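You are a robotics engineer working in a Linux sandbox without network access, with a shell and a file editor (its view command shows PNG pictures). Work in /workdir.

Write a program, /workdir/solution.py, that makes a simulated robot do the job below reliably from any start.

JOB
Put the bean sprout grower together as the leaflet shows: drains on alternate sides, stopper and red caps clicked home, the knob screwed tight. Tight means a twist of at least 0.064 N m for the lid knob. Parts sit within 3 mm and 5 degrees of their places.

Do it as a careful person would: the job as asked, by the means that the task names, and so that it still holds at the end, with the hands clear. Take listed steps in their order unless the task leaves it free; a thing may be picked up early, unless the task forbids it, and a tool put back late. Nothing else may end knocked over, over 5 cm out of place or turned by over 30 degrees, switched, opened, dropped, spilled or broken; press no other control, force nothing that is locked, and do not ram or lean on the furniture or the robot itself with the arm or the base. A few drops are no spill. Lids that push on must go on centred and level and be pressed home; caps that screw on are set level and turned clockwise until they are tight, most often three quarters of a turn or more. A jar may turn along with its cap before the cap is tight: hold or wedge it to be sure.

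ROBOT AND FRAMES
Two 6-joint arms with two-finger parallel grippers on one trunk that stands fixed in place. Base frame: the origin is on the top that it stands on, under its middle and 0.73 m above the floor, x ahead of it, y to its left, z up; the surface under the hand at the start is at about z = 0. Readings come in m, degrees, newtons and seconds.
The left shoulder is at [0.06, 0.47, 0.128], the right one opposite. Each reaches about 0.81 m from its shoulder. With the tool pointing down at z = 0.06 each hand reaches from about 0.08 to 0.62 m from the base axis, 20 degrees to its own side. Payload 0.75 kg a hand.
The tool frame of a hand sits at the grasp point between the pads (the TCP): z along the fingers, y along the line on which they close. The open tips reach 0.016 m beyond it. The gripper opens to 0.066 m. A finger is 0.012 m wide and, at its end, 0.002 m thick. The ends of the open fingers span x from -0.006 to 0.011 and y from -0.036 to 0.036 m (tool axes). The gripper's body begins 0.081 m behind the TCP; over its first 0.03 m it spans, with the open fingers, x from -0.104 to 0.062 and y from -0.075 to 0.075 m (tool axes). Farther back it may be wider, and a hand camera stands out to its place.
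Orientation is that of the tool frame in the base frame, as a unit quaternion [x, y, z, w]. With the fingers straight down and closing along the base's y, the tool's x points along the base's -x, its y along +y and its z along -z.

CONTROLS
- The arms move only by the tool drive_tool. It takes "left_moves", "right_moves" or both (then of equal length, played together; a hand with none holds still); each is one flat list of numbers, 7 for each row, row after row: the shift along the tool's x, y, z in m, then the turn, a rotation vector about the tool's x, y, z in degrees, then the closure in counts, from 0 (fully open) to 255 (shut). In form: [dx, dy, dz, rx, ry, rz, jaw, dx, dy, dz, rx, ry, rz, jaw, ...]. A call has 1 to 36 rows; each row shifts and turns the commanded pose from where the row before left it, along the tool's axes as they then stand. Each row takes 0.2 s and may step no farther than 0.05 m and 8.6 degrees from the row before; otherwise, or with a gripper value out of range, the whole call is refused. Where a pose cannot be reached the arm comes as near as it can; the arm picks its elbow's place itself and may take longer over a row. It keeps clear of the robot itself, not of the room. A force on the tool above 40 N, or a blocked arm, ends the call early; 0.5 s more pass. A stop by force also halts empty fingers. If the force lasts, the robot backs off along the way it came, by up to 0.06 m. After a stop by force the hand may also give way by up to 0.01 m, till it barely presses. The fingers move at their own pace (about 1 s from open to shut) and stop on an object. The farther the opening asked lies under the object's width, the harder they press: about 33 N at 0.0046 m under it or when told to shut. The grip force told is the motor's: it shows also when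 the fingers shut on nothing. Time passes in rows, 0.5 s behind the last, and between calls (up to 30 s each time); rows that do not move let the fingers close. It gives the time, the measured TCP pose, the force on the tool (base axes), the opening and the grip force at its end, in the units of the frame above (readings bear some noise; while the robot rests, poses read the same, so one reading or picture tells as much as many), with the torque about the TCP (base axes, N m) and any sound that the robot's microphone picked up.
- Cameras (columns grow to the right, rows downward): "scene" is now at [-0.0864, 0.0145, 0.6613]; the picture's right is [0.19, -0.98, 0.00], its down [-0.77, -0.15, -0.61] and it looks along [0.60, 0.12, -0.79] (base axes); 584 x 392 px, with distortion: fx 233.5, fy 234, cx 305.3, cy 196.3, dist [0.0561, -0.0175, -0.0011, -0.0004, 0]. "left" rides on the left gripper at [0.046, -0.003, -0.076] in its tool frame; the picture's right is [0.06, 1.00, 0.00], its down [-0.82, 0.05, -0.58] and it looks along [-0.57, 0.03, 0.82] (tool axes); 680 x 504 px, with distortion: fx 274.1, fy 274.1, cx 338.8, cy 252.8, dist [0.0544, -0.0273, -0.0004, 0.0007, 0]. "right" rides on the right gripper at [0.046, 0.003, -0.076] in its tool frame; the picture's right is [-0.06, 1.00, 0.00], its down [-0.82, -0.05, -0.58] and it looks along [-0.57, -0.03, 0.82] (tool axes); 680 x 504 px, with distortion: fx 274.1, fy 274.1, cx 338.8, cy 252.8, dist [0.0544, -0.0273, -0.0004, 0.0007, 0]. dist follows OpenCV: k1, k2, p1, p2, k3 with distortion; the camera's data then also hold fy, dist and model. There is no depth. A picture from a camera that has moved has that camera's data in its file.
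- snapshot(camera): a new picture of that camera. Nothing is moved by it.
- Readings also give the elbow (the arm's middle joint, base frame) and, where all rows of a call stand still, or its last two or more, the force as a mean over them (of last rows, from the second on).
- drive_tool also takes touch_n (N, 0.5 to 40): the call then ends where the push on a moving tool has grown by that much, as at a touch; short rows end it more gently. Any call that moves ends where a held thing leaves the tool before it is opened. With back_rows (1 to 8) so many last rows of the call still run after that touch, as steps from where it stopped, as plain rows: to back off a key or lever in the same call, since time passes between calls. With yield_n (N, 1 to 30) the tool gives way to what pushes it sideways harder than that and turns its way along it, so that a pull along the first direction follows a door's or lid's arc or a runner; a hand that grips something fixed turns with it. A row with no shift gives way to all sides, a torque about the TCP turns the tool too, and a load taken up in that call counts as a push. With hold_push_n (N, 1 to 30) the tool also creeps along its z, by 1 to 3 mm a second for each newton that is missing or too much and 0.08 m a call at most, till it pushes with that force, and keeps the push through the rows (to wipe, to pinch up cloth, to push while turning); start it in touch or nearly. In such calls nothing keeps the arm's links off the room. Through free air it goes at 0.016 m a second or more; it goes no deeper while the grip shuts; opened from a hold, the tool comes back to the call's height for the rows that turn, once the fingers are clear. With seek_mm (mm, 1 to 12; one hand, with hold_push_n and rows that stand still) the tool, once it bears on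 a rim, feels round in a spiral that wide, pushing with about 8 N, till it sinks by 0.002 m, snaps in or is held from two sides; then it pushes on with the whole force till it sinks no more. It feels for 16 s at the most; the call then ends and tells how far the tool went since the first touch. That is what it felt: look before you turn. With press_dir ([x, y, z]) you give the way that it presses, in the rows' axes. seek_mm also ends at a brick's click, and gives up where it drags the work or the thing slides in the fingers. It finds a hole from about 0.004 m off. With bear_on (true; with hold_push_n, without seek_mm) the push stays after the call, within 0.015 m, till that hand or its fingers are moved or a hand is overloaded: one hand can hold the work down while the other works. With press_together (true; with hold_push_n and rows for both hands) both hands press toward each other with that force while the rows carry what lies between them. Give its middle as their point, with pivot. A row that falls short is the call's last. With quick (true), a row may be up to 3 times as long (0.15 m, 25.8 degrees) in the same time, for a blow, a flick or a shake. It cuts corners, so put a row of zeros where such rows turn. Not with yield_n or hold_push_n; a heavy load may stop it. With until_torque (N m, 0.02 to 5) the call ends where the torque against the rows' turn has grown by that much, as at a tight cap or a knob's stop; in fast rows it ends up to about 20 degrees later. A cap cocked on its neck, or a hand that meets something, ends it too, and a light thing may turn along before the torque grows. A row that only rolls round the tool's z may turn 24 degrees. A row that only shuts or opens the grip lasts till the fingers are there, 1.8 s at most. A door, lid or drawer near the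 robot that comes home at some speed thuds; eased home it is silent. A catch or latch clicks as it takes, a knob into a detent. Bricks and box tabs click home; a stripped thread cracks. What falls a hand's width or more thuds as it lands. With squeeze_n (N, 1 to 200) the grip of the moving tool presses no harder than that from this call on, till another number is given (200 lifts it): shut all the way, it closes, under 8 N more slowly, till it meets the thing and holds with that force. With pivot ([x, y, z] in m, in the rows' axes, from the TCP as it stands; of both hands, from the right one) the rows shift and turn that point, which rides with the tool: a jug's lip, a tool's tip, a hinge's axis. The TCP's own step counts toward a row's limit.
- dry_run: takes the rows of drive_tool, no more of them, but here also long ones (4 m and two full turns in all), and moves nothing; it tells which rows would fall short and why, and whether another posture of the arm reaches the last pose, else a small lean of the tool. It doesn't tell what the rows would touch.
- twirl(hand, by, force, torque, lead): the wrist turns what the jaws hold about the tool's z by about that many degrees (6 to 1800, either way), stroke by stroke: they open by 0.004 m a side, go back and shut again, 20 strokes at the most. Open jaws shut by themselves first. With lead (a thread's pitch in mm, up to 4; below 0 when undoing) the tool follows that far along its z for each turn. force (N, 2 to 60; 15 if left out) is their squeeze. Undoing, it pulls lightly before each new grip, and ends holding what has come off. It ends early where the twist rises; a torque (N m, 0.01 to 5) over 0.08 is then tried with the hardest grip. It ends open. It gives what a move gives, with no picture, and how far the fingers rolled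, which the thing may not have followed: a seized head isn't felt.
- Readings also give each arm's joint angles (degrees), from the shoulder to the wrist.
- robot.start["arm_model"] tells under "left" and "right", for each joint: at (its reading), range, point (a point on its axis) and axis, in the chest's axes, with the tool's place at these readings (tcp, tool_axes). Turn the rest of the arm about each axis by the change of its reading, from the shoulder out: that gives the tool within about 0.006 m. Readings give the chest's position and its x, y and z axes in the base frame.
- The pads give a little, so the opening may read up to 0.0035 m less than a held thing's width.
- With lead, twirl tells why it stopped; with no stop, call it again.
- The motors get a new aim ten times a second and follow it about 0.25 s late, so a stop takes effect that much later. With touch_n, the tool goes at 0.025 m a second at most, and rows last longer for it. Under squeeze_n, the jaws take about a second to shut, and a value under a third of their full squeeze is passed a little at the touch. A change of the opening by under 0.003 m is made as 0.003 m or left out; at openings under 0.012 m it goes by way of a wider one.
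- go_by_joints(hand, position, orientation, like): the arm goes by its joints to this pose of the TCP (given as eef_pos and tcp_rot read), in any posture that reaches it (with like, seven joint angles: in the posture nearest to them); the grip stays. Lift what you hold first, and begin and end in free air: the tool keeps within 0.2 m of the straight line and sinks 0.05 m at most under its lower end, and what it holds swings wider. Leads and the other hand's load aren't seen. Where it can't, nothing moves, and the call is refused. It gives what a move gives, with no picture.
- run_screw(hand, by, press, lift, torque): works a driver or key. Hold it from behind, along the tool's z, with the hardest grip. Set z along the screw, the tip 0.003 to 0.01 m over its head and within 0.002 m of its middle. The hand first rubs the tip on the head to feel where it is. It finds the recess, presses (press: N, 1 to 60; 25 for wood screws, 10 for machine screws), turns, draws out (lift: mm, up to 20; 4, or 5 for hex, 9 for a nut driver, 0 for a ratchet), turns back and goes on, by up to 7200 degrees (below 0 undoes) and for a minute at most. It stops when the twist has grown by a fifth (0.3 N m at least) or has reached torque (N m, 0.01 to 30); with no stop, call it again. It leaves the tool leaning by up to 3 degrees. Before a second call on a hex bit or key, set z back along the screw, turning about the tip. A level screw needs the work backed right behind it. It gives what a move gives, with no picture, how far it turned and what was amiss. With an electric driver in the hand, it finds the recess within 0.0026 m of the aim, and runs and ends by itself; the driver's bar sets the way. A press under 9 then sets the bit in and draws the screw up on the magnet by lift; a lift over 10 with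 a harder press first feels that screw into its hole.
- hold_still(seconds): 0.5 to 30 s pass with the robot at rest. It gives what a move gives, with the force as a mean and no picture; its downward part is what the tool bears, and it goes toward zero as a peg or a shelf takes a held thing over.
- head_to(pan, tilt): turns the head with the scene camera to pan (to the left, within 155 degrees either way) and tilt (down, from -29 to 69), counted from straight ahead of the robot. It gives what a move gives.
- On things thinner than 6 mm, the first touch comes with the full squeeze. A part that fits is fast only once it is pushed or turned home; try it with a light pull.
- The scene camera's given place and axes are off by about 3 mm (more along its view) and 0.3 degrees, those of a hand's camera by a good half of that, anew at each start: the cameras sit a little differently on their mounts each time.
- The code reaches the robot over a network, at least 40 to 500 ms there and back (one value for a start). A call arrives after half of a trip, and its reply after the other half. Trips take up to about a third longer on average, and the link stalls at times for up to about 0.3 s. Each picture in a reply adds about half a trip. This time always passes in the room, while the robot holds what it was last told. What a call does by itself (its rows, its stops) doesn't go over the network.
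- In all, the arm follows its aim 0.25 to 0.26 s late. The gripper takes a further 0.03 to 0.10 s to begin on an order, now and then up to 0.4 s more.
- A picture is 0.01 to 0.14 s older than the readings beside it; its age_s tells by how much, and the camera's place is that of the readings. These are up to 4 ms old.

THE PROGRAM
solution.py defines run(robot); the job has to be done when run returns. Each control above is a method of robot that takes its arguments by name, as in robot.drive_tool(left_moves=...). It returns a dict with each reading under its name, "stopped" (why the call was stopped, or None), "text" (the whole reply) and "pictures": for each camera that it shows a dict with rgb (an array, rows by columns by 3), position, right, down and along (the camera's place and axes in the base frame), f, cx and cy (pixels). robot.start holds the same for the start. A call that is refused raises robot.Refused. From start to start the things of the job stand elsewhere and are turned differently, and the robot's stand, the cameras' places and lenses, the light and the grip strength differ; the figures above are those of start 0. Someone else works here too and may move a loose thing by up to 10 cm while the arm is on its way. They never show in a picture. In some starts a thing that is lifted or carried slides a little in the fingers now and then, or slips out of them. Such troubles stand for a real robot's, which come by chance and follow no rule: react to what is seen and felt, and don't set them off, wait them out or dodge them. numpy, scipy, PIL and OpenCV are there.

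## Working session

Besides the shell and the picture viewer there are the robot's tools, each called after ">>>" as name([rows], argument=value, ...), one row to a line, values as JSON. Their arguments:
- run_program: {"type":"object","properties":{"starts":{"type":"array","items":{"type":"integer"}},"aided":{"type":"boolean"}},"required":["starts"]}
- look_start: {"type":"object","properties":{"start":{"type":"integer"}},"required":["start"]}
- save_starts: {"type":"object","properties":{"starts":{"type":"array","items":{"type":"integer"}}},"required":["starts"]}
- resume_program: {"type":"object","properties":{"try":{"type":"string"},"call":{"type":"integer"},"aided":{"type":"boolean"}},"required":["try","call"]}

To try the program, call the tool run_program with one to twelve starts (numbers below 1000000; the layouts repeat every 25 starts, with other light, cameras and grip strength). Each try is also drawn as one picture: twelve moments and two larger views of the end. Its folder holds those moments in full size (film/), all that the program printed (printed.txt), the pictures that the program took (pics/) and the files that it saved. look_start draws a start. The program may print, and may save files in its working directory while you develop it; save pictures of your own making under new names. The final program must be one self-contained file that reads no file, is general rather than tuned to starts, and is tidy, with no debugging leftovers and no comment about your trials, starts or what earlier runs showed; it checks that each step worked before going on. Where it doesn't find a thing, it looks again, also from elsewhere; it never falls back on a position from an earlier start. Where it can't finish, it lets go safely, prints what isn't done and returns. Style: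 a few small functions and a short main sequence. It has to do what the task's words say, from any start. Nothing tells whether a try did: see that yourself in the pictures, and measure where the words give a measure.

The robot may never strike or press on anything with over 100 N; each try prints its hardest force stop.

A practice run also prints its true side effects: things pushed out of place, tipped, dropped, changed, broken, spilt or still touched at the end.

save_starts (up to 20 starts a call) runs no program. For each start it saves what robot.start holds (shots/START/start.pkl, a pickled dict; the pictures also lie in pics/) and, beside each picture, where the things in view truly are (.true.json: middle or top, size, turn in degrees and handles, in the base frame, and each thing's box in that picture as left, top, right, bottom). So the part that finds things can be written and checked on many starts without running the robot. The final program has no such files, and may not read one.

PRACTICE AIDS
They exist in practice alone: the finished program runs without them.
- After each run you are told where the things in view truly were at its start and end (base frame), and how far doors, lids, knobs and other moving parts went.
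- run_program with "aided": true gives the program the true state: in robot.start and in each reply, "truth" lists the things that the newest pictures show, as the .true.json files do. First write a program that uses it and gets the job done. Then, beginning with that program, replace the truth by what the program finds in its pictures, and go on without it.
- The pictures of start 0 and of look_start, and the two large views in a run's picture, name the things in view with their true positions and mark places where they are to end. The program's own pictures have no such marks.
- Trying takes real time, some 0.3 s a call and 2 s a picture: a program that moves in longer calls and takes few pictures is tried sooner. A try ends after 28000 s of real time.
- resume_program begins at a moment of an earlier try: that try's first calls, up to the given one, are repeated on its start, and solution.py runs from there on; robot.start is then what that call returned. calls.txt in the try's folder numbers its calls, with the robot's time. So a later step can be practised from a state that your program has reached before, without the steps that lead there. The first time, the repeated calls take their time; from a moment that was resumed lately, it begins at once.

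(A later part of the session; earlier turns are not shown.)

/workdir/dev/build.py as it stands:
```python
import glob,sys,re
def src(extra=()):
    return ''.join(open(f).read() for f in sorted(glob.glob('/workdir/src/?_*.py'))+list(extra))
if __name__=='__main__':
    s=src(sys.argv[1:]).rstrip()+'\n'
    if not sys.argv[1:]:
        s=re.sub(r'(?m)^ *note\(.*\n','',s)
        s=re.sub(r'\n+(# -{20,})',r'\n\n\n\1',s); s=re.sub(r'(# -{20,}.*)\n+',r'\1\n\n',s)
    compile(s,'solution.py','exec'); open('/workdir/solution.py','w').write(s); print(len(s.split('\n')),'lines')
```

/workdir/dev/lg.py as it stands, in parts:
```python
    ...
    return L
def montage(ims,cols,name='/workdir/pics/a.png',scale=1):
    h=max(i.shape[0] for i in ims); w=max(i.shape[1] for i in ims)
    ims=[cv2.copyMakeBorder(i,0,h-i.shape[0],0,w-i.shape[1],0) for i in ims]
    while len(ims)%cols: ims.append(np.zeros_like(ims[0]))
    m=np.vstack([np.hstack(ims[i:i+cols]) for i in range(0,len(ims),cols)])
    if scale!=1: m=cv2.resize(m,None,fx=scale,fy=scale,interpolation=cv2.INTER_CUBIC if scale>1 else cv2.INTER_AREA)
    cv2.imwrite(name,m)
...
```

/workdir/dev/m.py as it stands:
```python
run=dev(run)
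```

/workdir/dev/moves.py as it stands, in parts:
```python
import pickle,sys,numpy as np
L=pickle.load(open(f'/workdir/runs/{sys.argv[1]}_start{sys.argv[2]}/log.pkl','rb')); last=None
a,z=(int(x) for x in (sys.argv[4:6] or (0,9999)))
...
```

View /workdir/runs/026_start300/film.png

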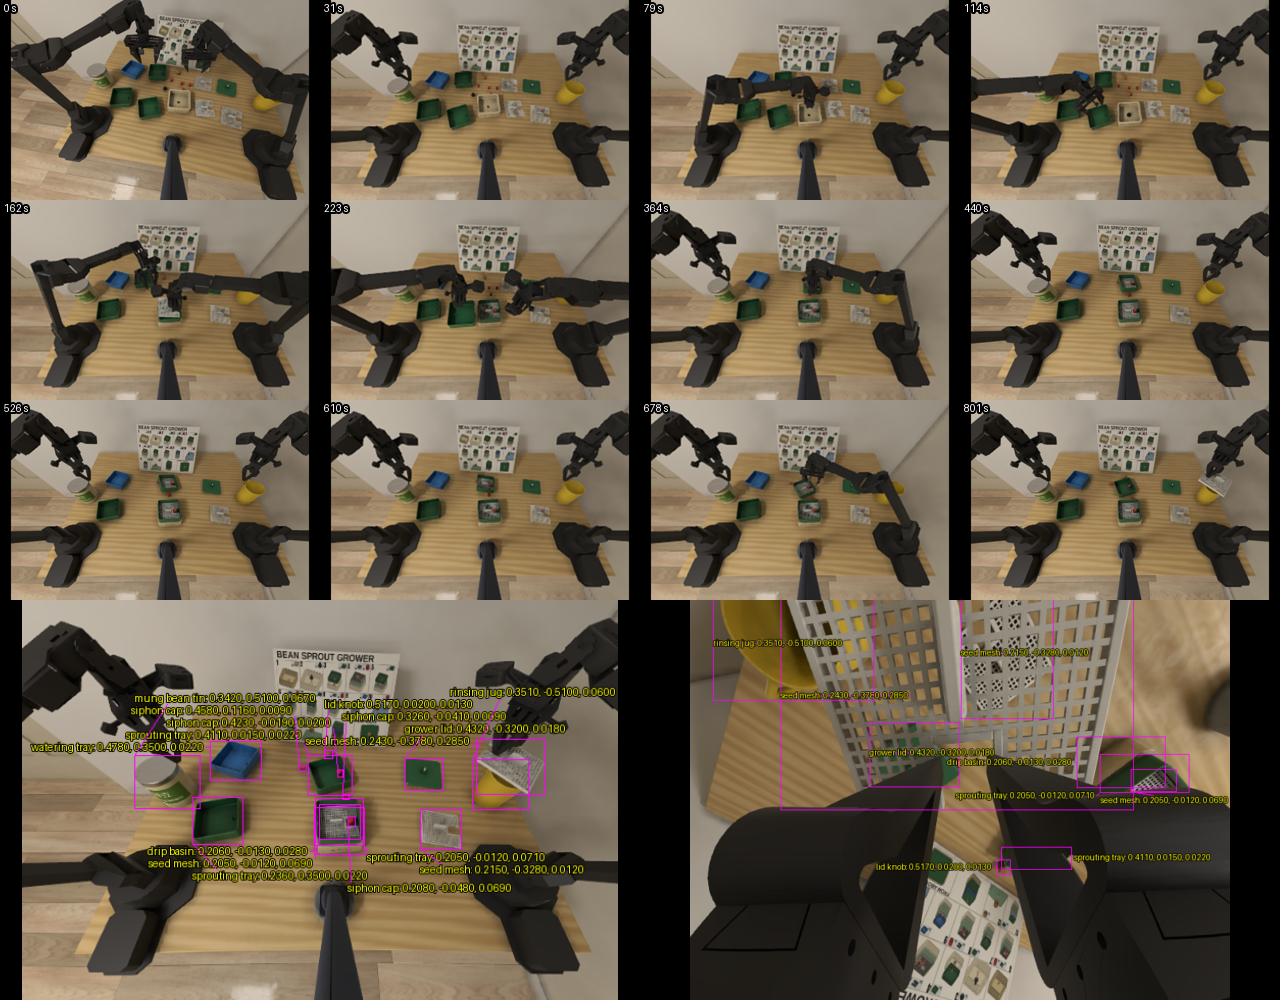

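```bash
cd /workdir; ls runs/026_start300/ runs/026_start300/pics | head -30; ls runs/026_start300/pics | wc -l; sed -n 100,135p runs/026_start300/calls.txt | cut -c1-200; cat runs/026_start300/printed.txt
```

```text
runs/026_start300/:
calls.txt
film
film.png
pics
printed.txt
solution.py

runs/026_start300/pics:
000_left.json
000_left.png
000_right.json
000_right.png
000_scene.json
000_scene.png
005_scene.json
005_scene.png
008_left.json
008_left.png
011_left.json
011_left.png
013_left.json
013_left.png
016_left.json
016_left.png
020_right.json
020_right.png
023_right.json
023_right.png
025_right.json
264
100 178.2 s drive_tool
101 178.2 s snapshot
102 179.3 s drive_tool
103 180.9 s drive_tool
104 182.1 s drive_tool
105 183.3 s drive_tool
106 187.1 s drive_tool
107 187.2 s snapshot
108 189.2 s drive_tool
109 189.3 s snapshot
110 190.5 s drive_tool
111 192.4 s drive_tool
112 193.8 s drive_tool
113 194.8 s drive_tool
114 195.8 s drive_tool
115 196.8 s drive_tool
116 197.8 s drive_tool
117 198.8 s drive_tool
118 199.5 s drive_tool
119 200.5 s drive_tool
120 202.1 s drive_tool
121 207.7 s drive_tool
122 207.7 s snapshot
123 209.1 s drive_tool
124 209.2 s snapshot
125 210.7 s drive_tool
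126 212.5 s drive_tool
127 213.5 s drive_tool
128 214.7 s drive_tool
129 220.9 s drive_tool
130 223.3 s drive_tool
131 223.4 s snapshot
132 226.5 s drive_tool
133 226.6 s snapshot
134 228.5 s drive_tool
135 228.6 s snapshot
Trying again: the cap does not go on.
Trying again: no cap is seen well enough to be taken.
Trying again: no cap is seen well enough to be taken.
Trying again: the cap is not in the fingers.
Trying again: the stack is not seen well.
Trying again: the stack is not seen well.
Giving up: the cap is not in its place. Not fitted: 1 x lid, 1 x blue tray, 1 x mesh, 1 x green tray, 3 x cap, 1 x knob.
```

```bash
cd /workdir; cat > dev/mont.py <<'E'
import sys,glob,cv2,numpy as np
# mont.py RUN START from to [cam] [cols] [scale]
d=f'/workdir/runs/{sys.argv[1]}_start{sys.argv[2]}'; a,b=int(sys.argv[3]),int(sys.argv[4]); cam=sys.argv[5] if len(sys.argv)>5 else ''
cols=int(sys.argv[6]) if len(sys.argv)>6 else 4; sc=float(sys.argv[7]) if len(sys.argv)>7 else 0.5
T={int(l.split()[0]):l.split()[1] for l in open(d+'/calls.txt') if l.split()[0].isdigit()}
ims=[]
for f in sorted(glob.glob(d+'/pics/*.png')):
    n,c=f.split('/')[-1][:-4].split('_'); n=int(n)
    if a<=n<=b and cam.strip('-') in c:
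        im=cv2.resize(cv2.imread(f),(int(680*sc),int(504*sc)),interpolation=cv2.INTER_AREA); cv2.putText(im,f'{n} {c} {T.get(n)}',(4,14),0,0.5,(0,255,255),1); ims.append(im)
while len(ims)%cols: ims.append(ims[0]*0)
cv2.imwrite('/workdir/pics/a.png',np.vstack([np.hstack(ims[i:i+cols]) for i in range(0,len(ims),cols)])); print(len(ims))
E
python3 dev/mont.py 026 300 155 215
```

```text
16
```

View /workdir/pics/a.png

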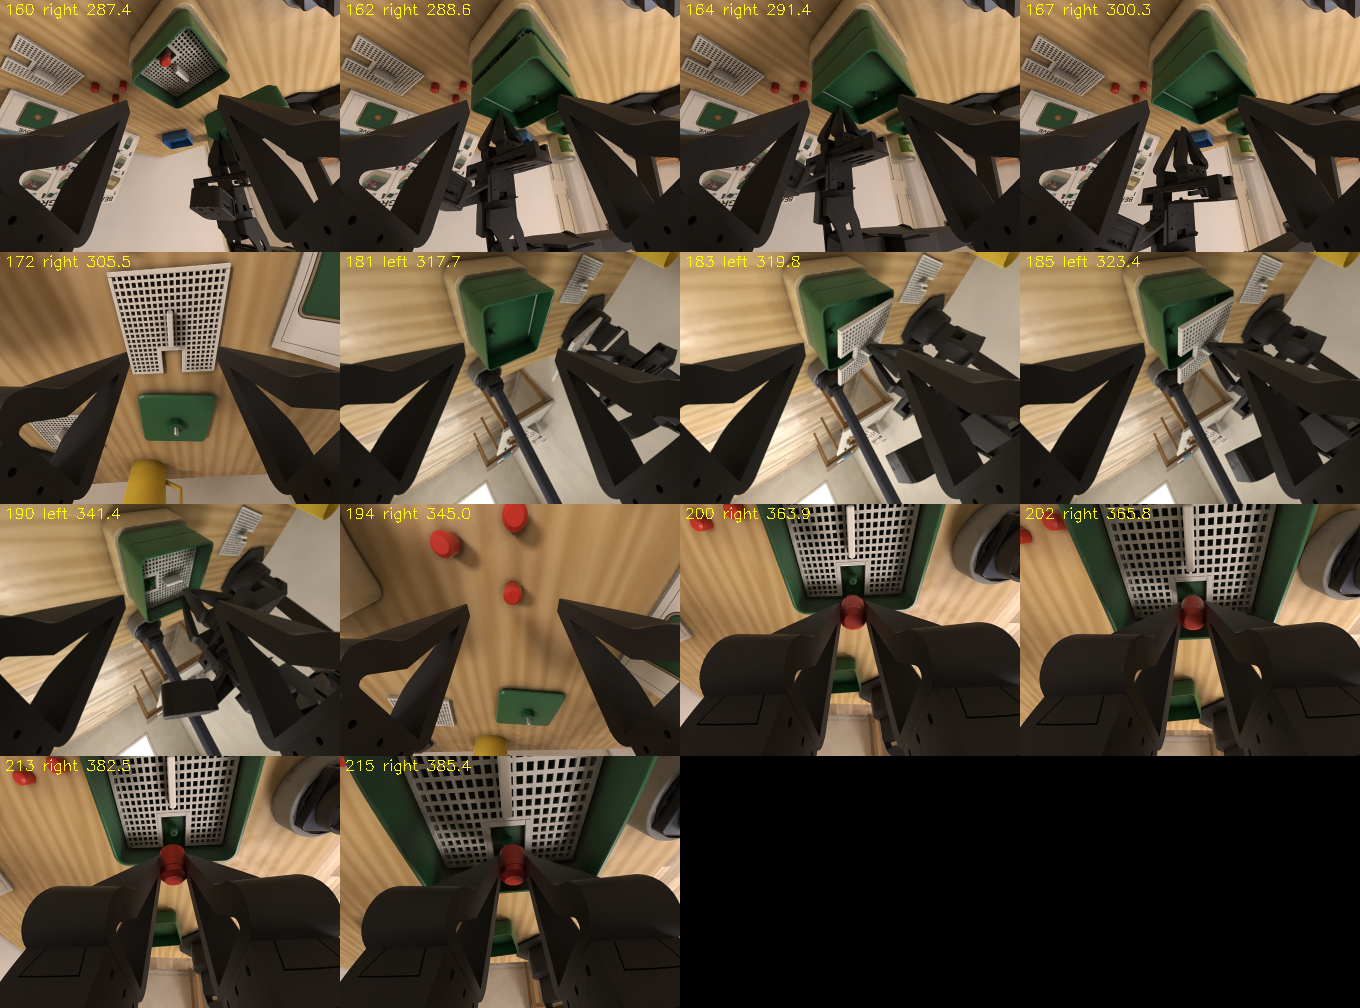

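```bash
cd /workdir; python3 dev/mont.py 026 300 213 250 - 3 0.65; sed -n 203,236p runs/026_start300/calls.txt | awk '{printf "%s:%s:%s ",$1,$2,substr($4,1,2)}'
```

```text
12
203:365.9:sn 204:371.1:dr 205:371.1:sn 206:375.5:dr 207:375.6:sn 208:377.4:dr 209:377.5:sn 210:380.5:dr 211:380.6:sn 212:382.4:dr 213:382.5:sn 214:385.4:dr 215:385.4:sn 216:390.7:dr 217:390.8:sn 218:392.6:dr 219:392.7:sn 220:398.0:dr 221:398.1:sn 222:400.9:dr 223:401.0:sn 224:403.2:dr 225:403.2:sn 226:406.1:dr 227:408.1:dr 228:408.2:sn 229:410.2:dr 230:412.1:dr 231:412.1:sn 232:417.4:dr 233:417.5:sn 234:419.3:dr 235:419.4:sn 236:424.1:dr 
```

View /workdir/pics/a.png

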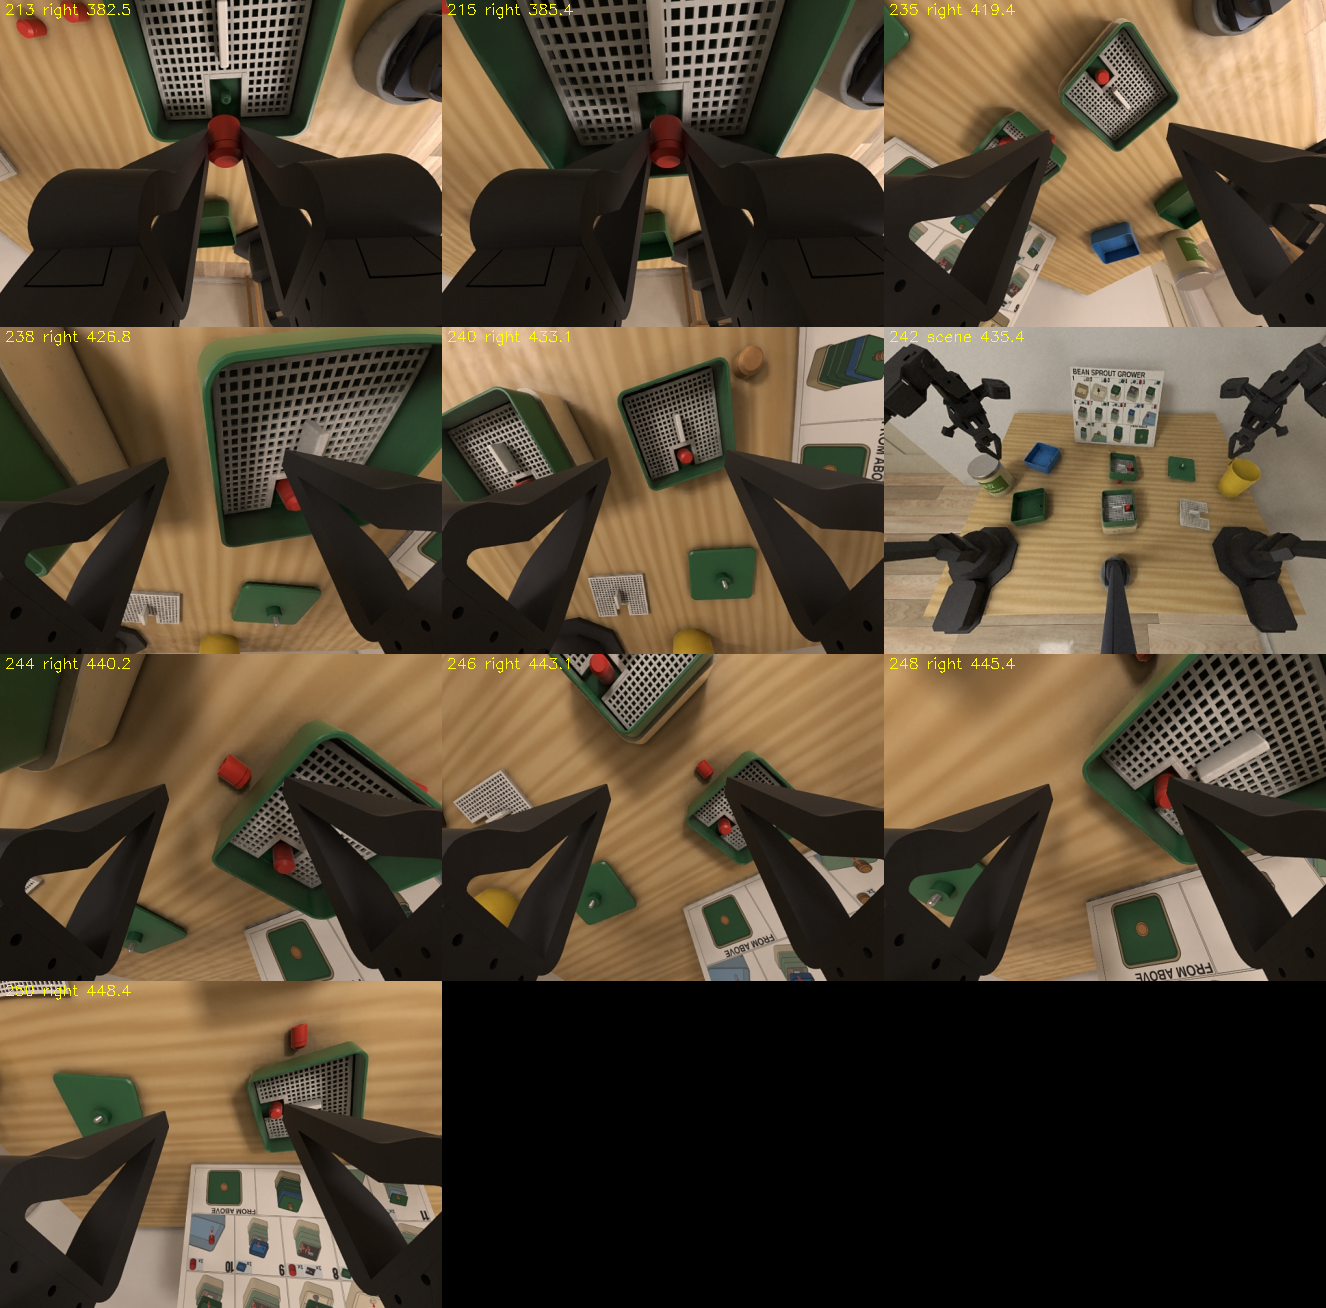

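View /workdir/runs/026_start307/film.png

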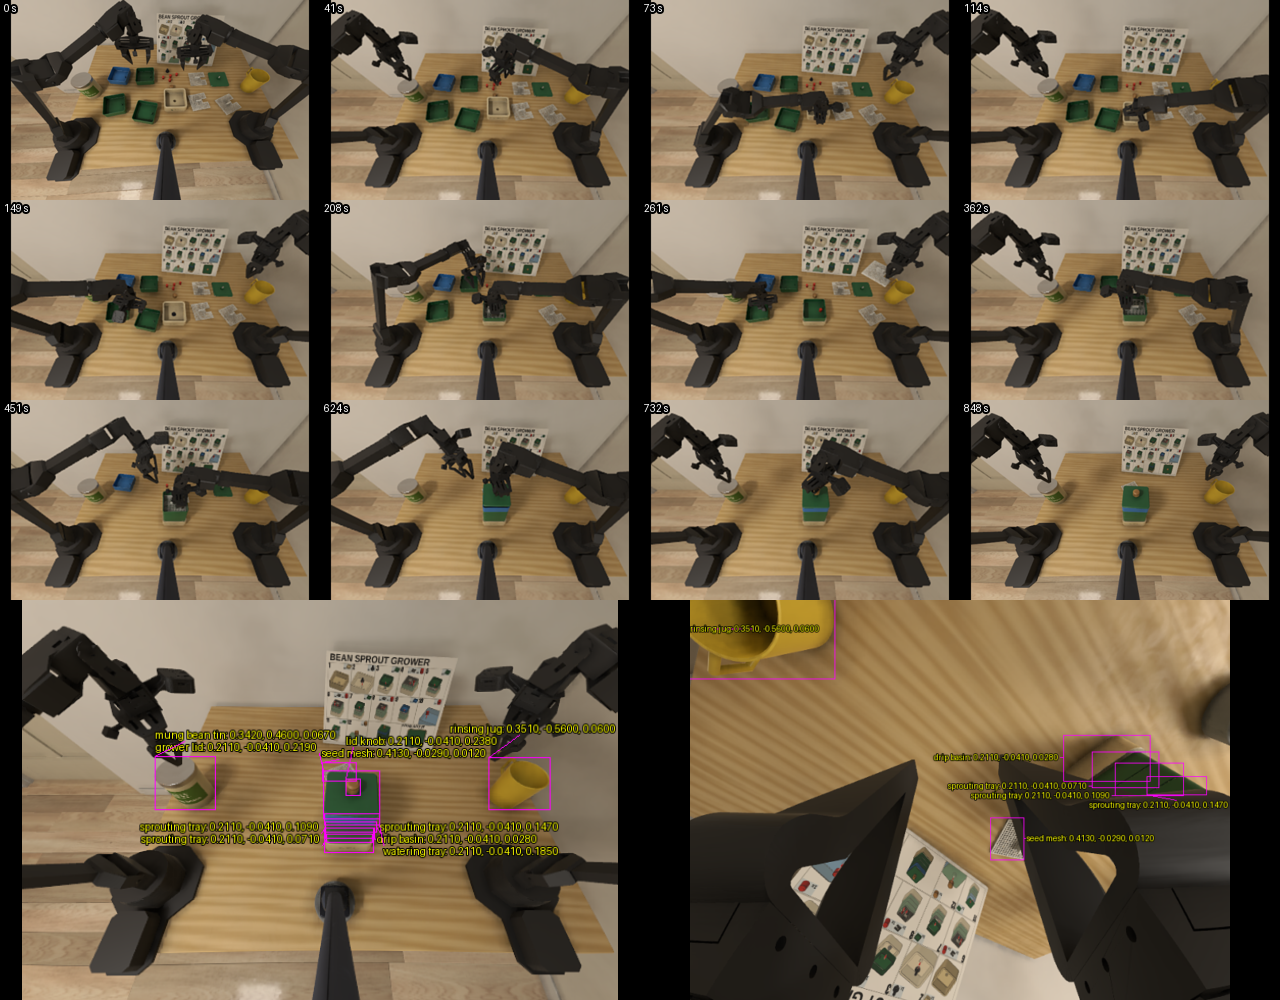

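```bash
cd /workdir; cat runs/026_start307/pics/095_*.json runs/026_start307/pics/1[01]*_*.json | head -c 600; echo; python3 dev/mont.py 026 307 95 150 - 4 0.5
```

```text
{"position": [0.2339, 0.1672, 0.1855], "right": [-0.1538, -0.988, 0.0131], "down": [-0.7978, 0.1321, 0.5884], "along": [-0.583, 0.08, -0.8085], "f": 274.1, "cx": 338.8, "cy": 252.8, "fy": 274.1, "dist": [0.0544, -0.0273, -0.0004, 0.0007, 0], "model": "radial", "age_s": 0.04}{"position": [0.3065, -0.186, 0.23], "right": [-0.9567, 0.0965, 0.2746], "down": [0.2789, 0.5734, 0.7703], "along": [-0.0831, 0.8136, -0.5755], "f": 274.1, "cx": 338.8, "cy": 252.8, "fy": 274.1, "dist": [0.0544, -0.0273, -0.0004, 0.0007, 0], "model": "radial", "age_s": 0.04}{"position": [0.3068, -0.1856, 0.2303], "right": [
16
```

View /workdir/pics/a.png

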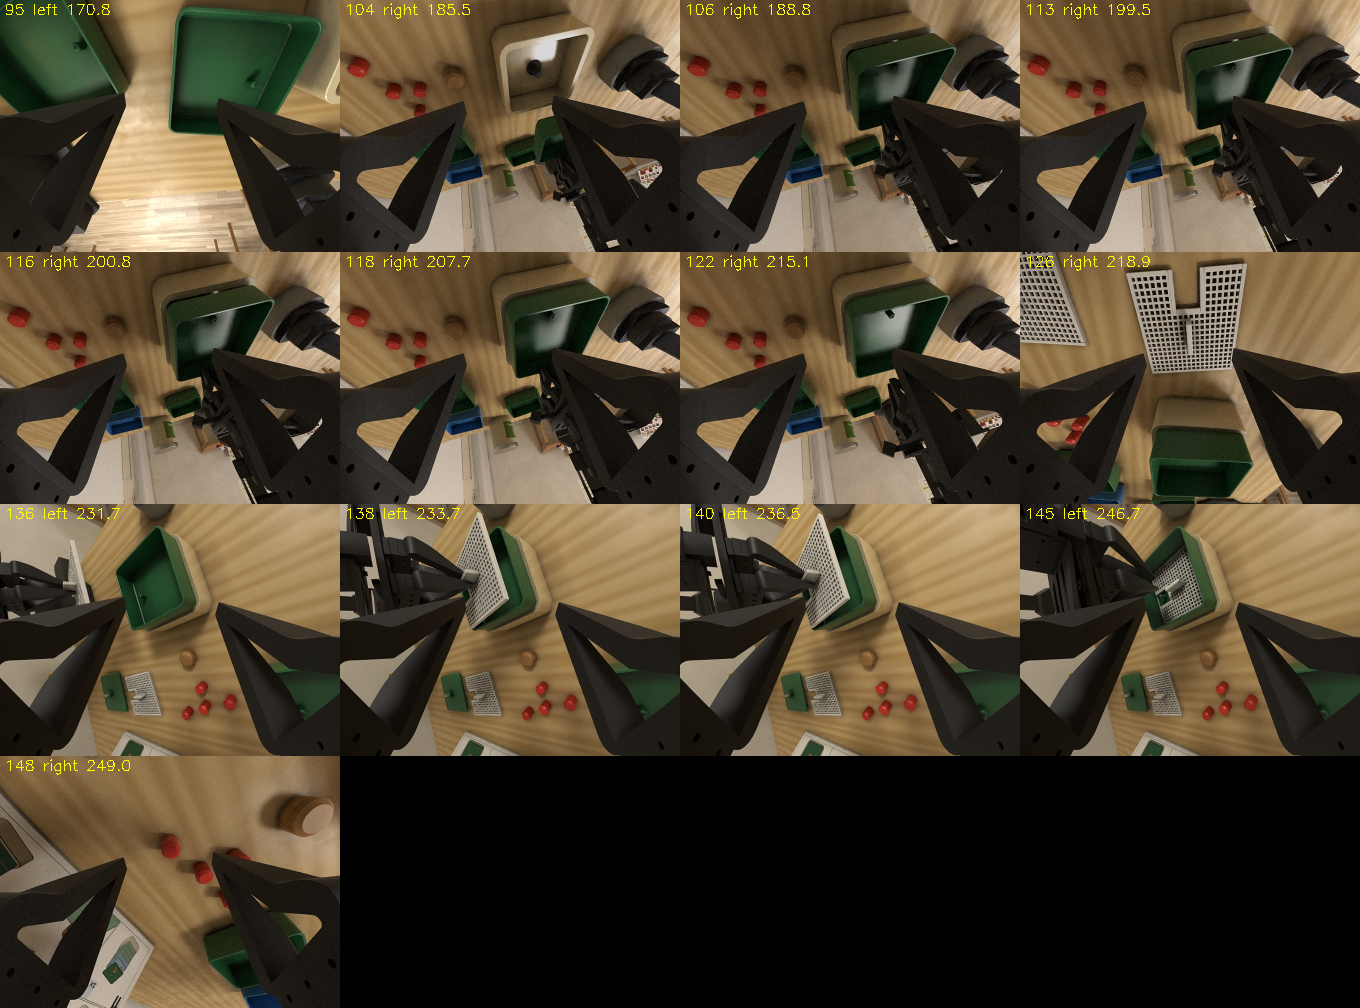

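```bash
cd /workdir; python3 dev/mont.py 026 307 149 205 - 3 0.62
```

```text
9
```

View /workdir/pics/a.png

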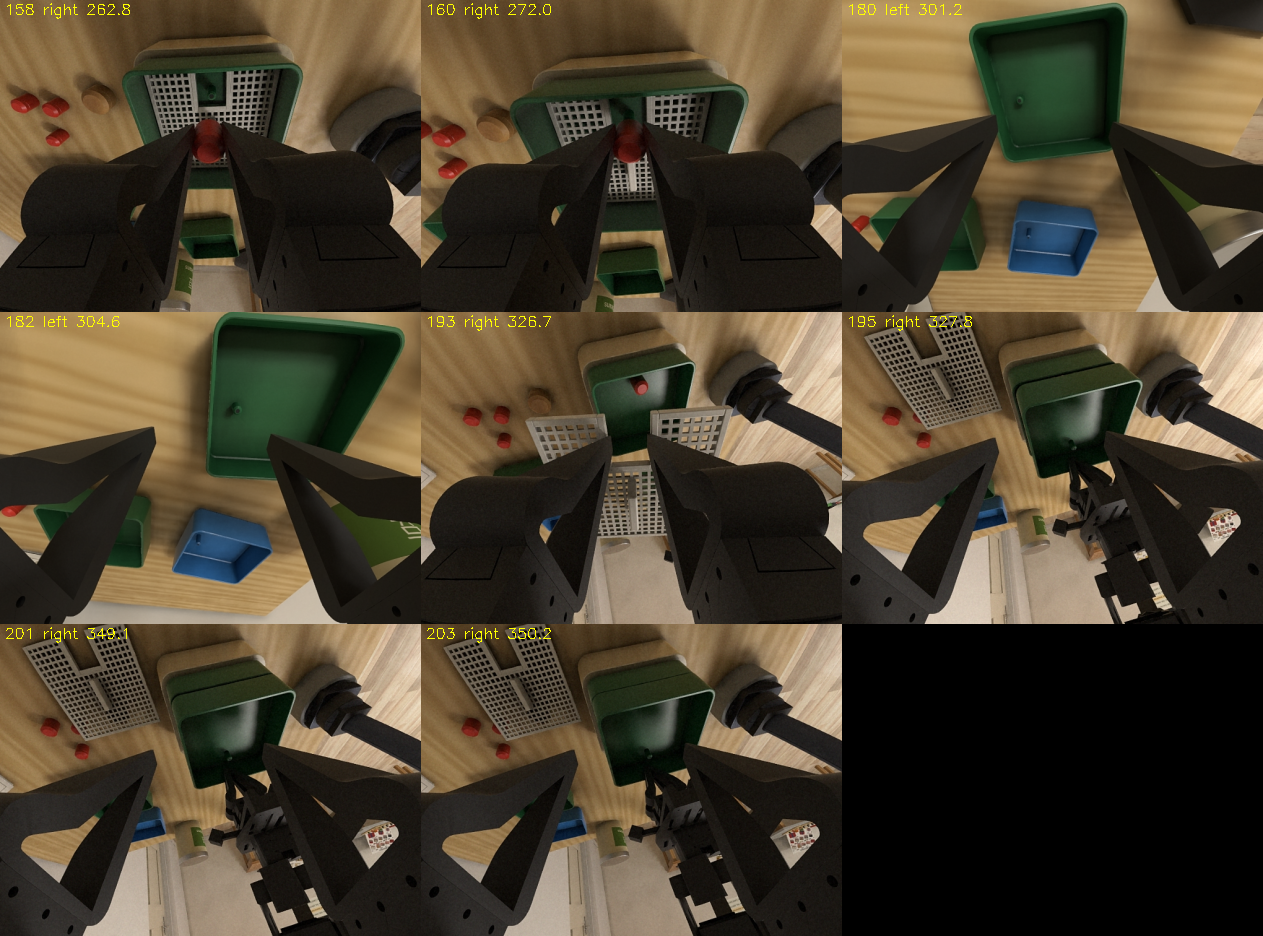

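```bash
cd /workdir; cp solution.py dev/clean026.py; cd dev; python3 build.py logger.py m.py; cd ..; python3 dev/mont.py 026 310 100 330 right 5 0.4; cat runs/026_start310/printed.txt
```

```text
1708 lines
30
Trying again: the mesh is not in the fingers.
Trying again: the stack is not seen well.
Trying again: the green tray is not seen in the hand.
Trying again: the stack is not seen well.
The grower is put together.
```

View /workdir/runs/026_start310/film.png

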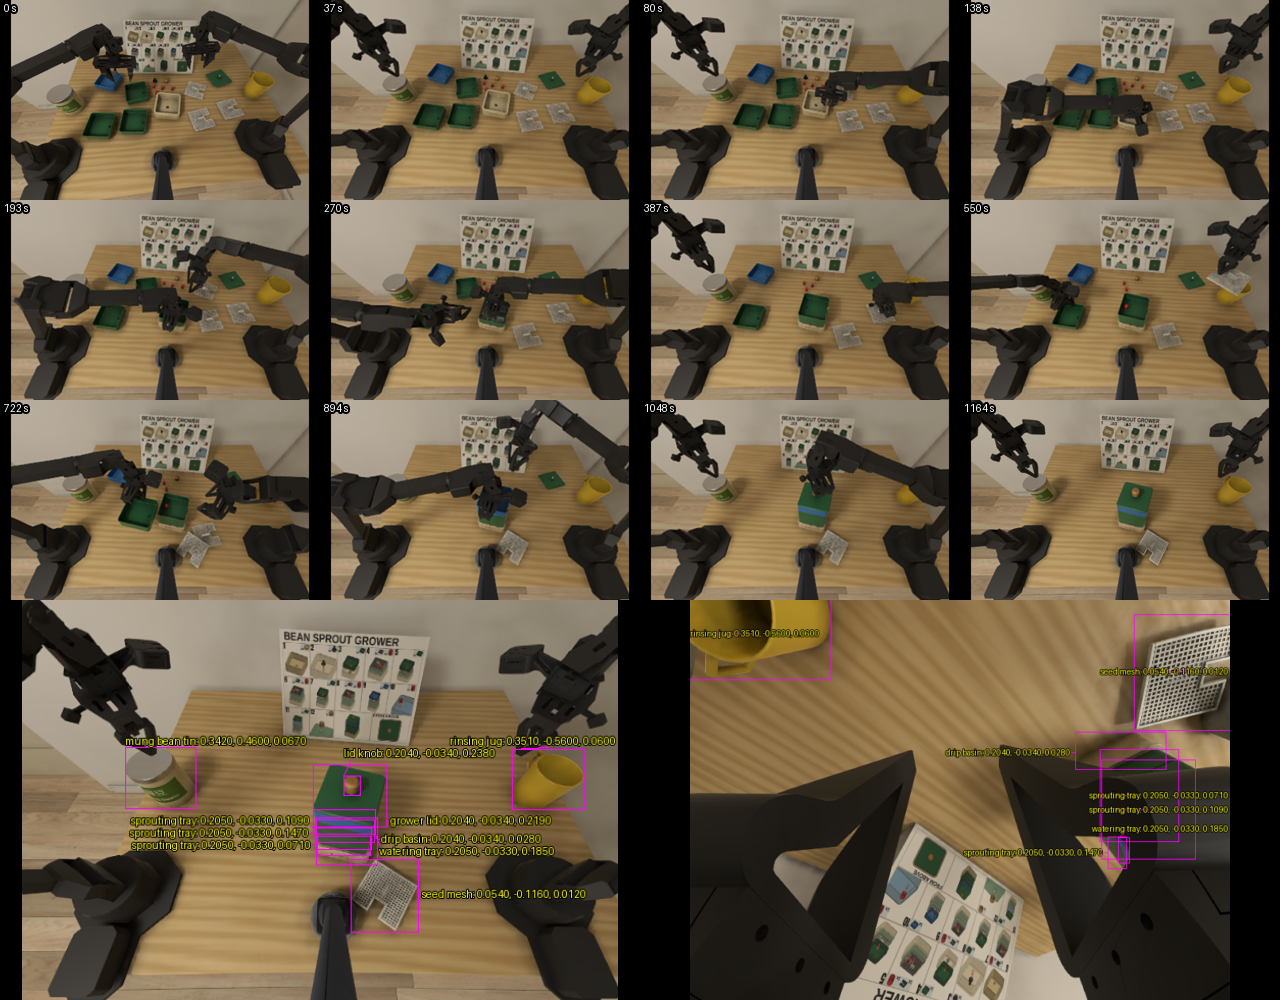

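>>> run_program(starts=[300,304,307,310], aided=true)

```text
start 300: the program ran to its end; ended at 692 s after 421 calls; force stops 0; side effects: none; picture: runs/027_start300/film.png
truly, at the start (base frame, m): drip basin middle [0.264, -0.008, 0.028], turned -86.0 degrees; sprouting tray middle [0.189, 0.164, 0.022], turned -70.0 degrees; seed mesh middle [0.253, -0.172, 0.012], turned -84.0 degrees; sprouting tray middle [0.236, 0.35, 0.022], turned -78.0 degrees; seed mesh middle [0.215, -0.328, 0.012], turned -100.0 degrees; sprouting tray middle [0.481, 0.169, 0.022], turned -84.0 degrees; seed mesh middle [0.449, -0.164, 0.012], turned -96.0 degrees; watering tray middle [0.478, 0.35, 0.022], turned -109.0 degrees; grower lid middle [0.432, -0.32, 0.018], turned -100.0 degrees; basin stopper middle [0.355, 0.094, 0.017], turned -95.0 degrees; siphon cap middle [0.415, -0.072, 0.012], turned -76.0 degrees; siphon cap middle [0.362, -0.028, 0.012], turned -97.0 degrees; siphon cap middle [0.419, -0.015, 0.012], turned -110.0 degrees; siphon cap middle [0.438, 0.061, 0.012], turned -103.0 degrees; lid knob middle [0.517, 0.02, 0.013], turned -87.0 degrees; sprout grower leaflet middle [0.678, -0.001, 0.133], turned -95.0 degrees
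truly, at the end (base frame, m): drip basin middle [0.204, -0.014, 0.028], turned -88.0 degrees; sprouting tray middle [0.204, -0.013, 0.071], turned -88.0 degrees; sprouting tray middle [0.204, -0.012, 0.147], turned -89.0 degrees; sprouting tray middle [0.204, -0.013, 0.109], turned 91.0 degrees; watering tray middle [0.204, -0.012, 0.185], turned 91.0 degrees; grower lid middle [0.204, -0.012, 0.219], turned -88.0 degrees; lid knob middle [0.204, -0.012, 0.238], turned -85.0 degrees; mung bean tin middle [0.342, 0.51, 0.067], turned -90.0 degrees; rinsing jug middle [0.351, -0.51, 0.06], turned -90.0 degrees
The grower is put together.

start 304: the program ran to its end; ended at 865 s after 424 calls; force stops 0; side effects: none; picture: runs/027_start304/film.png
truly, at the start (base frame, m): drip basin middle [0.257, 0.0, 0.028], turned -108.0 degrees; sprouting tray middle [0.187, 0.179, 0.022], turned -90.0 degrees; seed mesh middle [0.27, -0.165, 0.012], turned -94.0 degrees; sprouting tray middle [0.255, 0.33, 0.022], turned -85.0 degrees; seed mesh middle [0.312, -0.321, 0.012], turned -109.0 degrees; sprouting tray middle [0.428, 0.169, 0.022], turned -87.0 degrees; seed mesh middle [0.42, -0.16, 0.012], turned -84.0 degrees; watering tray middle [0.42, 0.341, 0.022], turned -88.0 degrees; grower lid middle [0.494, -0.341, 0.018], turned -59.0 degrees; basin stopper middle [0.461, 0.04, 0.017], turned -87.0 degrees; siphon cap middle [0.33, 0.142, 0.012], turned -114.0 degrees; siphon cap middle [0.376, 0.021, 0.012], turned -68.0 degrees; siphon cap middle [0.388, -0.041, 0.012], turned -85.0 degrees; siphon cap middle [0.464, -0.059, 0.012], turned -75.0 degrees; lid knob middle [0.465, -0.011, 0.013], turned -101.0 degrees; sprout grower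 leaflet middle [0.657, 0.026, 0.133], turned -88.0 degrees
truly, at the end (base frame, m): drip basin middle [0.206, -0.012, 0.028], turned -88.0 degrees; sprouting tray middle [0.205, -0.012, 0.071], turned -88.0 degrees; sprouting tray middle [0.205, -0.013, 0.147], turned -88.0 degrees; sprouting tray middle [0.205, -0.013, 0.109], turned 92.0 degrees; watering tray middle [0.205, -0.014, 0.185], turned 92.0 degrees; grower lid middle [0.205, -0.015, 0.219], turned -88.0 degrees; lid knob middle [0.205, -0.015, 0.238], turned -99.0 degrees; mung bean tin middle [0.342, 0.51, 0.067], turned -90.0 degrees; rinsing jug middle [0.351, -0.51, 0.06], turned -90.0 degrees
The grower is put together.

start 307: the program ran to its end; ended at 845 s after 499 calls; force stops 0; side effects: none; picture: runs/027_start307/film.png
truly, at the start (base frame, m): drip basin middle [0.246, -0.066, 0.028], turned -91.0 degrees; sprouting tray middle [0.173, 0.113, 0.022], turned -103.0 degrees; seed mesh middle [0.239, -0.219, 0.012], turned -81.0 degrees; sprouting tray middle [0.23, 0.298, 0.022], turned -80.0 degrees; seed mesh middle [0.214, -0.397, 0.012], turned -66.0 degrees; sprouting tray middle [0.446, 0.126, 0.022], turned -89.0 degrees; seed mesh middle [0.422, -0.242, 0.012], turned -88.0 degrees; watering tray middle [0.458, 0.304, 0.022], turned -99.0 degrees; grower lid middle [0.407, -0.384, 0.018], turned -91.0 degrees; basin stopper middle [0.497, -0.032, 0.017], turned -84.0 degrees; siphon cap middle [0.44, 0.001, 0.012], turned -77.0 degrees; siphon cap middle [0.449, -0.051, 0.012], turned -119.0 degrees; siphon cap middle [0.413, -0.044, 0.012], turned -91.0 degrees; siphon cap middle [0.462, -0.096, 0.012], turned -85.0 degrees; lid knob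 middle [0.352, -0.053, 0.013], turned -66.0 degrees; sprout grower leaflet middle [0.659, -0.176, 0.133], turned -98.0 degrees
truly, at the end (base frame, m): drip basin middle [0.211, -0.043, 0.028], turned -90.0 degrees; sprouting tray middle [0.211, -0.042, 0.071], turned -90.0 degrees; seed mesh middle [0.329, -0.126, 0.012], turned -126.0 degrees; sprouting tray middle [0.211, -0.042, 0.109], turned 90.0 degrees; sprouting tray middle [0.211, -0.041, 0.147], turned -90.0 degrees; watering tray middle [0.211, -0.041, 0.185], turned 90.0 degrees; grower lid middle [0.211, -0.04, 0.219], turned -90.0 degrees; lid knob middle [0.211, -0.04, 0.238], turned 14.0 degrees; mung bean tin middle [0.342, 0.46, 0.067], turned -90.0 degrees; rinsing jug middle [0.351, -0.56, 0.06], turned -90.0 degrees
Trying again: the left arm has not got there.
Trying again: the knob is not in the fingers.
Trying again: the knob is not in the fingers.
The grower is put together.

start 310: the program ran to its end; ended at 870 s after 415 calls; force stops 0; side effects: none; picture: runs/027_start310/film.png
truly, at the start (base frame, m): drip basin middle [0.279, -0.051, 0.028], turned -102.0 degrees; sprouting tray middle [0.204, 0.128, 0.022], turned -97.0 degrees; seed mesh middle [0.191, -0.223, 0.012], turned -80.0 degrees; sprouting tray middle [0.201, 0.291, 0.022], turned -99.0 degrees; seed mesh middle [0.237, -0.396, 0.012], turned -83.0 degrees; sprouting tray middle [0.388, 0.12, 0.022], turned -82.0 degrees; seed mesh middle [0.388, -0.235, 0.012], turned -116.0 degrees; watering tray middle [0.499, 0.29, 0.022], turned -110.0 degrees; grower lid middle [0.463, -0.405, 0.018], turned -73.0 degrees; basin stopper middle [0.482, 0.009, 0.017], turned -70.0 degrees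; siphon cap middle [0.438, 0.018, 0.012], turned -92.0 degrees; siphon cap middle [0.418, -0.033, 0.012], turned -79.0 degrees; siphon cap middle [0.388, 0.004, 0.012], turned -100.0 degrees; siphon cap middle [0.409, -0.095, 0.012], turned -101.0 degrees; lid knob middle [0.475, -0.065, 0.013], turned -87.0 degrees; sprout grower leaflet middle [0.646, -0.047, 0.133], turned -96.0 degrees
truly, at the end (base frame, m): drip basin middle [0.206, -0.036, 0.028], turned -105.0 degrees; sprouting tray middle [0.206, -0.036, 0.071], turned -105.0 degrees; sprouting tray middle [0.206, -0.035, 0.147], turned -106.0 degrees; sprouting tray middle [0.206, -0.036, 0.109], turned 74.0 degrees; watering tray middle [0.206, -0.035, 0.185], turned 74.0 degrees; grower lid middle [0.207, -0.035, 0.219], turned -105.0 degrees; lid knob middle [0.207, -0.035, 0.238], turned -64.0 degrees; mung bean tin middle [0.342, 0.46, 0.067], turned -90.0 degrees; rinsing jug middle [0.351, -0.56, 0.06], turned -90.0 degrees
The grower is put together.
```

```bash
cd /workdir; cat > /tmp/c.py <<'E'
import sys,glob,re,numpy as np
# per cap: plan lean, closed width, sunk z, push z's
for d in sorted(sum((glob.glob(f'/workdir/runs/{r}_*') for r in sys.argv[1:]),[])):
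    kind=None; out=[]; line=''
    for l in open(d+'/notes.txt'):
        v=lambda: [float(x) for x in re.findall(r'-?\d+\.\d*',l)]
        if l.startswith('====='):
            if kind in('cap',): out.append(line)
            kind=l.split()[1]; line='@'+l.split()[-1]
        elif l.startswith('plan'): line+=' %s lean%.0f'%(l.split()[2][0],float(l.split()[-3]))
        elif l.startswith('  at grip'): line+=' g%.1f'%v()[2]
        elif l.startswith('  sunk'): line+=' S(%.1f %.1f %.1f)'%tuple(v()[:3])
        elif l.startswith('  push'): line+=' %.1f'%v()[2]
        elif 'TROUBLE' in l: line+=' T'
    print(d[-12:]); print('   '+'\n   '.join(out))
E
python3 /tmp/c.py 027; grep -n "=====\|TROUBLE" runs/027_start307/notes.txt
```

```text
027_start300
   @109 l lean0 g-0.4 S(0.3 -0.1 0.4) 0.4 -0.7
   @179 r lean0 g0.6 S(0.9 0.4 0.3) 0.1 -0.5
   @245 r lean0 g0.1 S(0.1 0.2 0.6) 0.5 0.3 0.3 0.1 -0.6
   @296 r lean5 g0.4 S(-0.1 0.7 -0.0) -0.1 -0.2 -0.3 -0.5 -0.6 -1.6
027_start304
   @112 l lean0 g-0.5 S(0.5 0.5 0.8) 0.7 0.6 0.6 0.6 0.4 0.2
   @179 r lean5 g1.6 S(-1.3 -0.3 0.6) 0.5 0.4 0.3 0.2 -0.9
   @262 r lean0 g0.1 S(1.1 0.5 1.0) 0.8 0.8 0.8 0.7 -0.1
   @308 l lean0 g0.2 S(1.2 -0.4 0.5) 0.4 0.3 0.4 0.3 -0.8
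027_start307
   @112 r lean0 g4.9 S(-0.7 0.3 0.5) -0.6
   @188 r lean5 g-1.1 S(0.4 0.6 0.3) 0.1 -0.1 -0.2 -0.3 -0.4 -1.1
   @265 r lean0 g-0.2 S(-0.5 0.8 0.6) 0.5 0.3 0.2 0.1 -0.9
   @338 l lean10 g0.8 S(0.8 0.0 -0.3)
027_start310
   @117 r lean0 g0.6 S(0.7 -0.7 0.3) 0.0 -0.6
   @185 r lean0 g-1.3 S(-0.6 0.5 0.4) 0.3 0.3 0.2 0.0 -1.0
   @249 r lean5 g1.2 S(0.4 -0.1 0.7) 0.6 0.7 -0.4
   @300 l lean5 g0.1 S(0.3 0.1 -0.1) -1.2 -1.3 -1.4 -1.5 -1.8 -1.8 -2.9
30:===== stopper 35
50:===== green tray 66
80:===== mesh 92
101:===== cap 112
120:===== green tray 140
148:===== mesh 165
172:===== cap 188
194:===== green tray 218
228:===== mesh 247
246:===== cap 265
266:===== blue tray 288
279:  TROUBLE the left arm has not got there 300
315:===== cap 338
333:===== lid 363
357:===== knob 388
363:  TROUBLE the knob is not in the fingers 396
389:  TROUBLE the knob is not in the fingers 424
```

```bash
cd /workdir; sed -n '101,120p;266,400p' runs/027_start307/notes.txt | cut -c1-170 | grep -v "travel\|aim" | sed 's/  */ /g' | awk 'NR<20 || (NR>=20 && NR<36) || NR>70'; cat dev/moves.py; cat dev/r2.py
```

```text
===== cap 112
plan 12.533900468893652 right [465.15 -94.04 0. 0. 0. -90. ] grip 150.0 0.0 place 29.999999999999996
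 find cap [ 0.05 -2.06 0.07 0.15 -0.07 0. ] share 1.00 count 70 score 0.69
 at grip [ 0.6 1.77 4.94 -0.03 0.24 -0.08]
 closed 16.5
 find cap [-0.08 -1.01 1.1 -0.04 -0.13 -0. ] share 0.90 count 53 score 0.44
 find green tray [ 0.39 -1.01 -0.22 0.37 0.04 -0.53] share 0.93 count 128 score 0.20
 find green tray [ 0.43 -0.1 -0.37 0.33 0.12 0.1 ] share 0.96 count 110 score 0.16
 landing [ 0.64 -0.59 0. -0. -0.22 0.42] <211 -79 93 yaw -55 tilt 1> <211 -42 71 yaw -90 tilt 0>
 sunk [-0.67 0.33 0.47 0.1 0.36 -0.36]
 # 132 drive_tool None ['heard: snap']
 push [-0.37 0.64 -0.61 0.29 0.53 -0.36] [-0.9, -0.3, 15.9]
===== green tray 140
===== blue tray 288
plan 20.016885982292813 left [456.49 306.2 0. -0. -0. -98.52] grip 90.0 0.0 place 180.0
 look left 1.1
 find blue tray [ 0.84 0.33 0.31 -0.05 0.12 0.06] share 0.96 count 163 score 0.77
 pipe marks {0: 116, 90: 5, 180: 7, 270: 8}
plan 20.016885982292813 left [456.69 305.32 0.31 0.07 0.13 -98.46] grip 90.0 0.0 place 180.0
 find blue tray [-0.42 -0.26 0.16 -0.06 -0.16 -0.03] share 0.99 count 153 score 0.74
 at grip [ 0.95 0.39 0.75 -0.13 0.23 -0.04]
 closed 2.2
 # 300 drive_tool stopped in row 4 (left hand): the held thing left the tool; the commanded pose is now the measured one ['stopped in row 4 (left hand): the held thing 
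 TROUBLE the left arm has not got there 300
 look right 1.0
 find green tray [-1.41 0.18 -0.43 0.05 -0.11 -0.27] share 0.87 count 131 score 0.35
plan 22.0 left [456.46 305.96 0. -0. -0. -98.6 ] grip 180.0 10.000000000000012 place 180.0
 find blue tray [ 2.64 -0.24 0.42 0.18 -0.01 -0.35] share 0.91 count 105 score 0.69
 at grip [ 0.97 -0.06 1.81 -0.03 0.32 -0.13]
 closed 2.2
 look right 2.4
 find green tray [-1.26 -1.2 0.37 0.95 -0.03 -0.82] share 0.90 count 159 score 0.18
 find blue tray [2.24 3. 4.68 1.36 3.69 0.2 ] share 0.31 count 53 score 0.03
 find blue tray [ 2.81 1.79 -24.75 1.68 -2.69 -0.19] share 0.94 count 150 score 0.40
 find blue tray [ 2.79 0.23 0.33 -0.12 -3.53 -0.14] share 0.95 count 149 score 0.38
 closed 0.0
 TROUBLE the knob is not in the fingers 396
 look right 1.3
 find lid [-3.1 0.01 -0.37 0.12 0.25 -0.13] share 1.00 count 108 score 0.77
plan 15.906746894828892 right [351.82 -52.05 0. 0. 0. -90. ] grip 29.999999999999993 4.999999999999992 place -75.00000000000003
 find knob [12.22 -5.47 0.04 0.01 0.04 -0. ] share 0.44 count 31 score 0.01
 look right 0.8
 look left 1.1
 look right 0.8
 look left 0.9
 hunted knob [329.93 -45.09 -0.03 0. -0.01 0. ] score 0.57
plan 14.611669369263371 right [329.93 -45.09 0. 0. 0. -90. ] grip 59.99999999999999 10.000000000000012 place -105.0
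 find knob [ 0.97 -0.96 0.14 0.07 0.04 -0. ] share 0.69 count 48 score 0.11
 at grip [ 1.49 1. -1.68 -0.33 -0.14 0.09]
 closed 0.0
 TROUBLE the knob is not in the fingers 424
 look right 1.5
 find lid [ 0. 0.64 -0.54 0.28 0.22 -0. ] share 1.00 count 102 score 0.72
plan 14.456994851740825 right [328.97 -46.06 0. 0. 0. -90. ] grip 119.99999999999999 10.000000000000012 place -165.00000000000003
 find knob [ 9.04 8.43 0.1 -0.03 0.01 -0. ] share 0.43 count 30 score 0.01
 look right 0.7
 hunted knob [362.14 -55.15 -0.02 -0. -0.06 0. ] score 0.54
plan 16.3869533852846 right [362.14 -55.15 0. 0. 0. -90. ] grip 29.999999999999993 4.999999999999992 place 135.0
import pickle,sys,numpy as np
L=pickle.load(open(f'/workdir/runs/{sys.argv[1]}_start{sys.argv[2]}/log.pkl','rb')); last=None
a,z=(int(x) for x in (sys.argv[4:6] or (0,9999)))
for r in L[a:z]:
    c=[(tuple(int(round(x*1e3)) for x in t['centre']),int(t['yaw']),int(t['tilt'])) for t in r.get('truth',[]) if t['name'].endswith(sys.argv[3])]
    if c and c!=last: print(r['n'],c,end='; '); last=c
print()
from vis import *
def state(L,i):
    r=L[i]; b=rebuild(L,i); by={s.name:s for s in KIT}
    b.stack=[b.parts[k] for k in r['state']['stack']]
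    for p,z in zip(b.parts,r['state']['zs']): p.z=z[0]
    for a in b.arms:
        a.opening,load=r['state']['hands'][a.side]; a.load=load and (b.parts[load[2]] if len(load)>2 else min(b.of(by[load[0]]),key=lambda p:norm((p.T-a.tool@load[1])[:3,3]))); a.grip=load and load[1]
    c=list(r['pictures'])[0]; cam=b.head if c=='scene' else getattr(b,c).camera
    return b,c,cam.picture(r['pictures'][c])
def top(b): return [p for p in b.stack if not p.shape.round and p.shape is not MESH][-1]
def snaps(L,a,z=9999): return [i for i in range(a,min(z,len(L))) if L[i]['pictures']]
if __name__=='__main__':
    ims=[]
    for st,a in ((111,257),(110,284)):
        L=load(f'023_start{st}')
        for i in snaps(L,a)[1:3]:
            b,c,pic=state(L,i); base=top(b); arm=getattr(b,c)
            for p in b.loose(CAP):
                if norm((p.T-arm.carried)[:3,3])<60: p.T=arm.carried
            f=locate(pic,base.shape,level(base.T,base.z),(4,4,2,.7,.7,2),b.solids(base))
            ims.append(txt(show(pic,[(base.shape,f.T)],b.solids(base),scale=1),f'{st} {i} {f.share:.2f}'))
    montage(ims,2)
```

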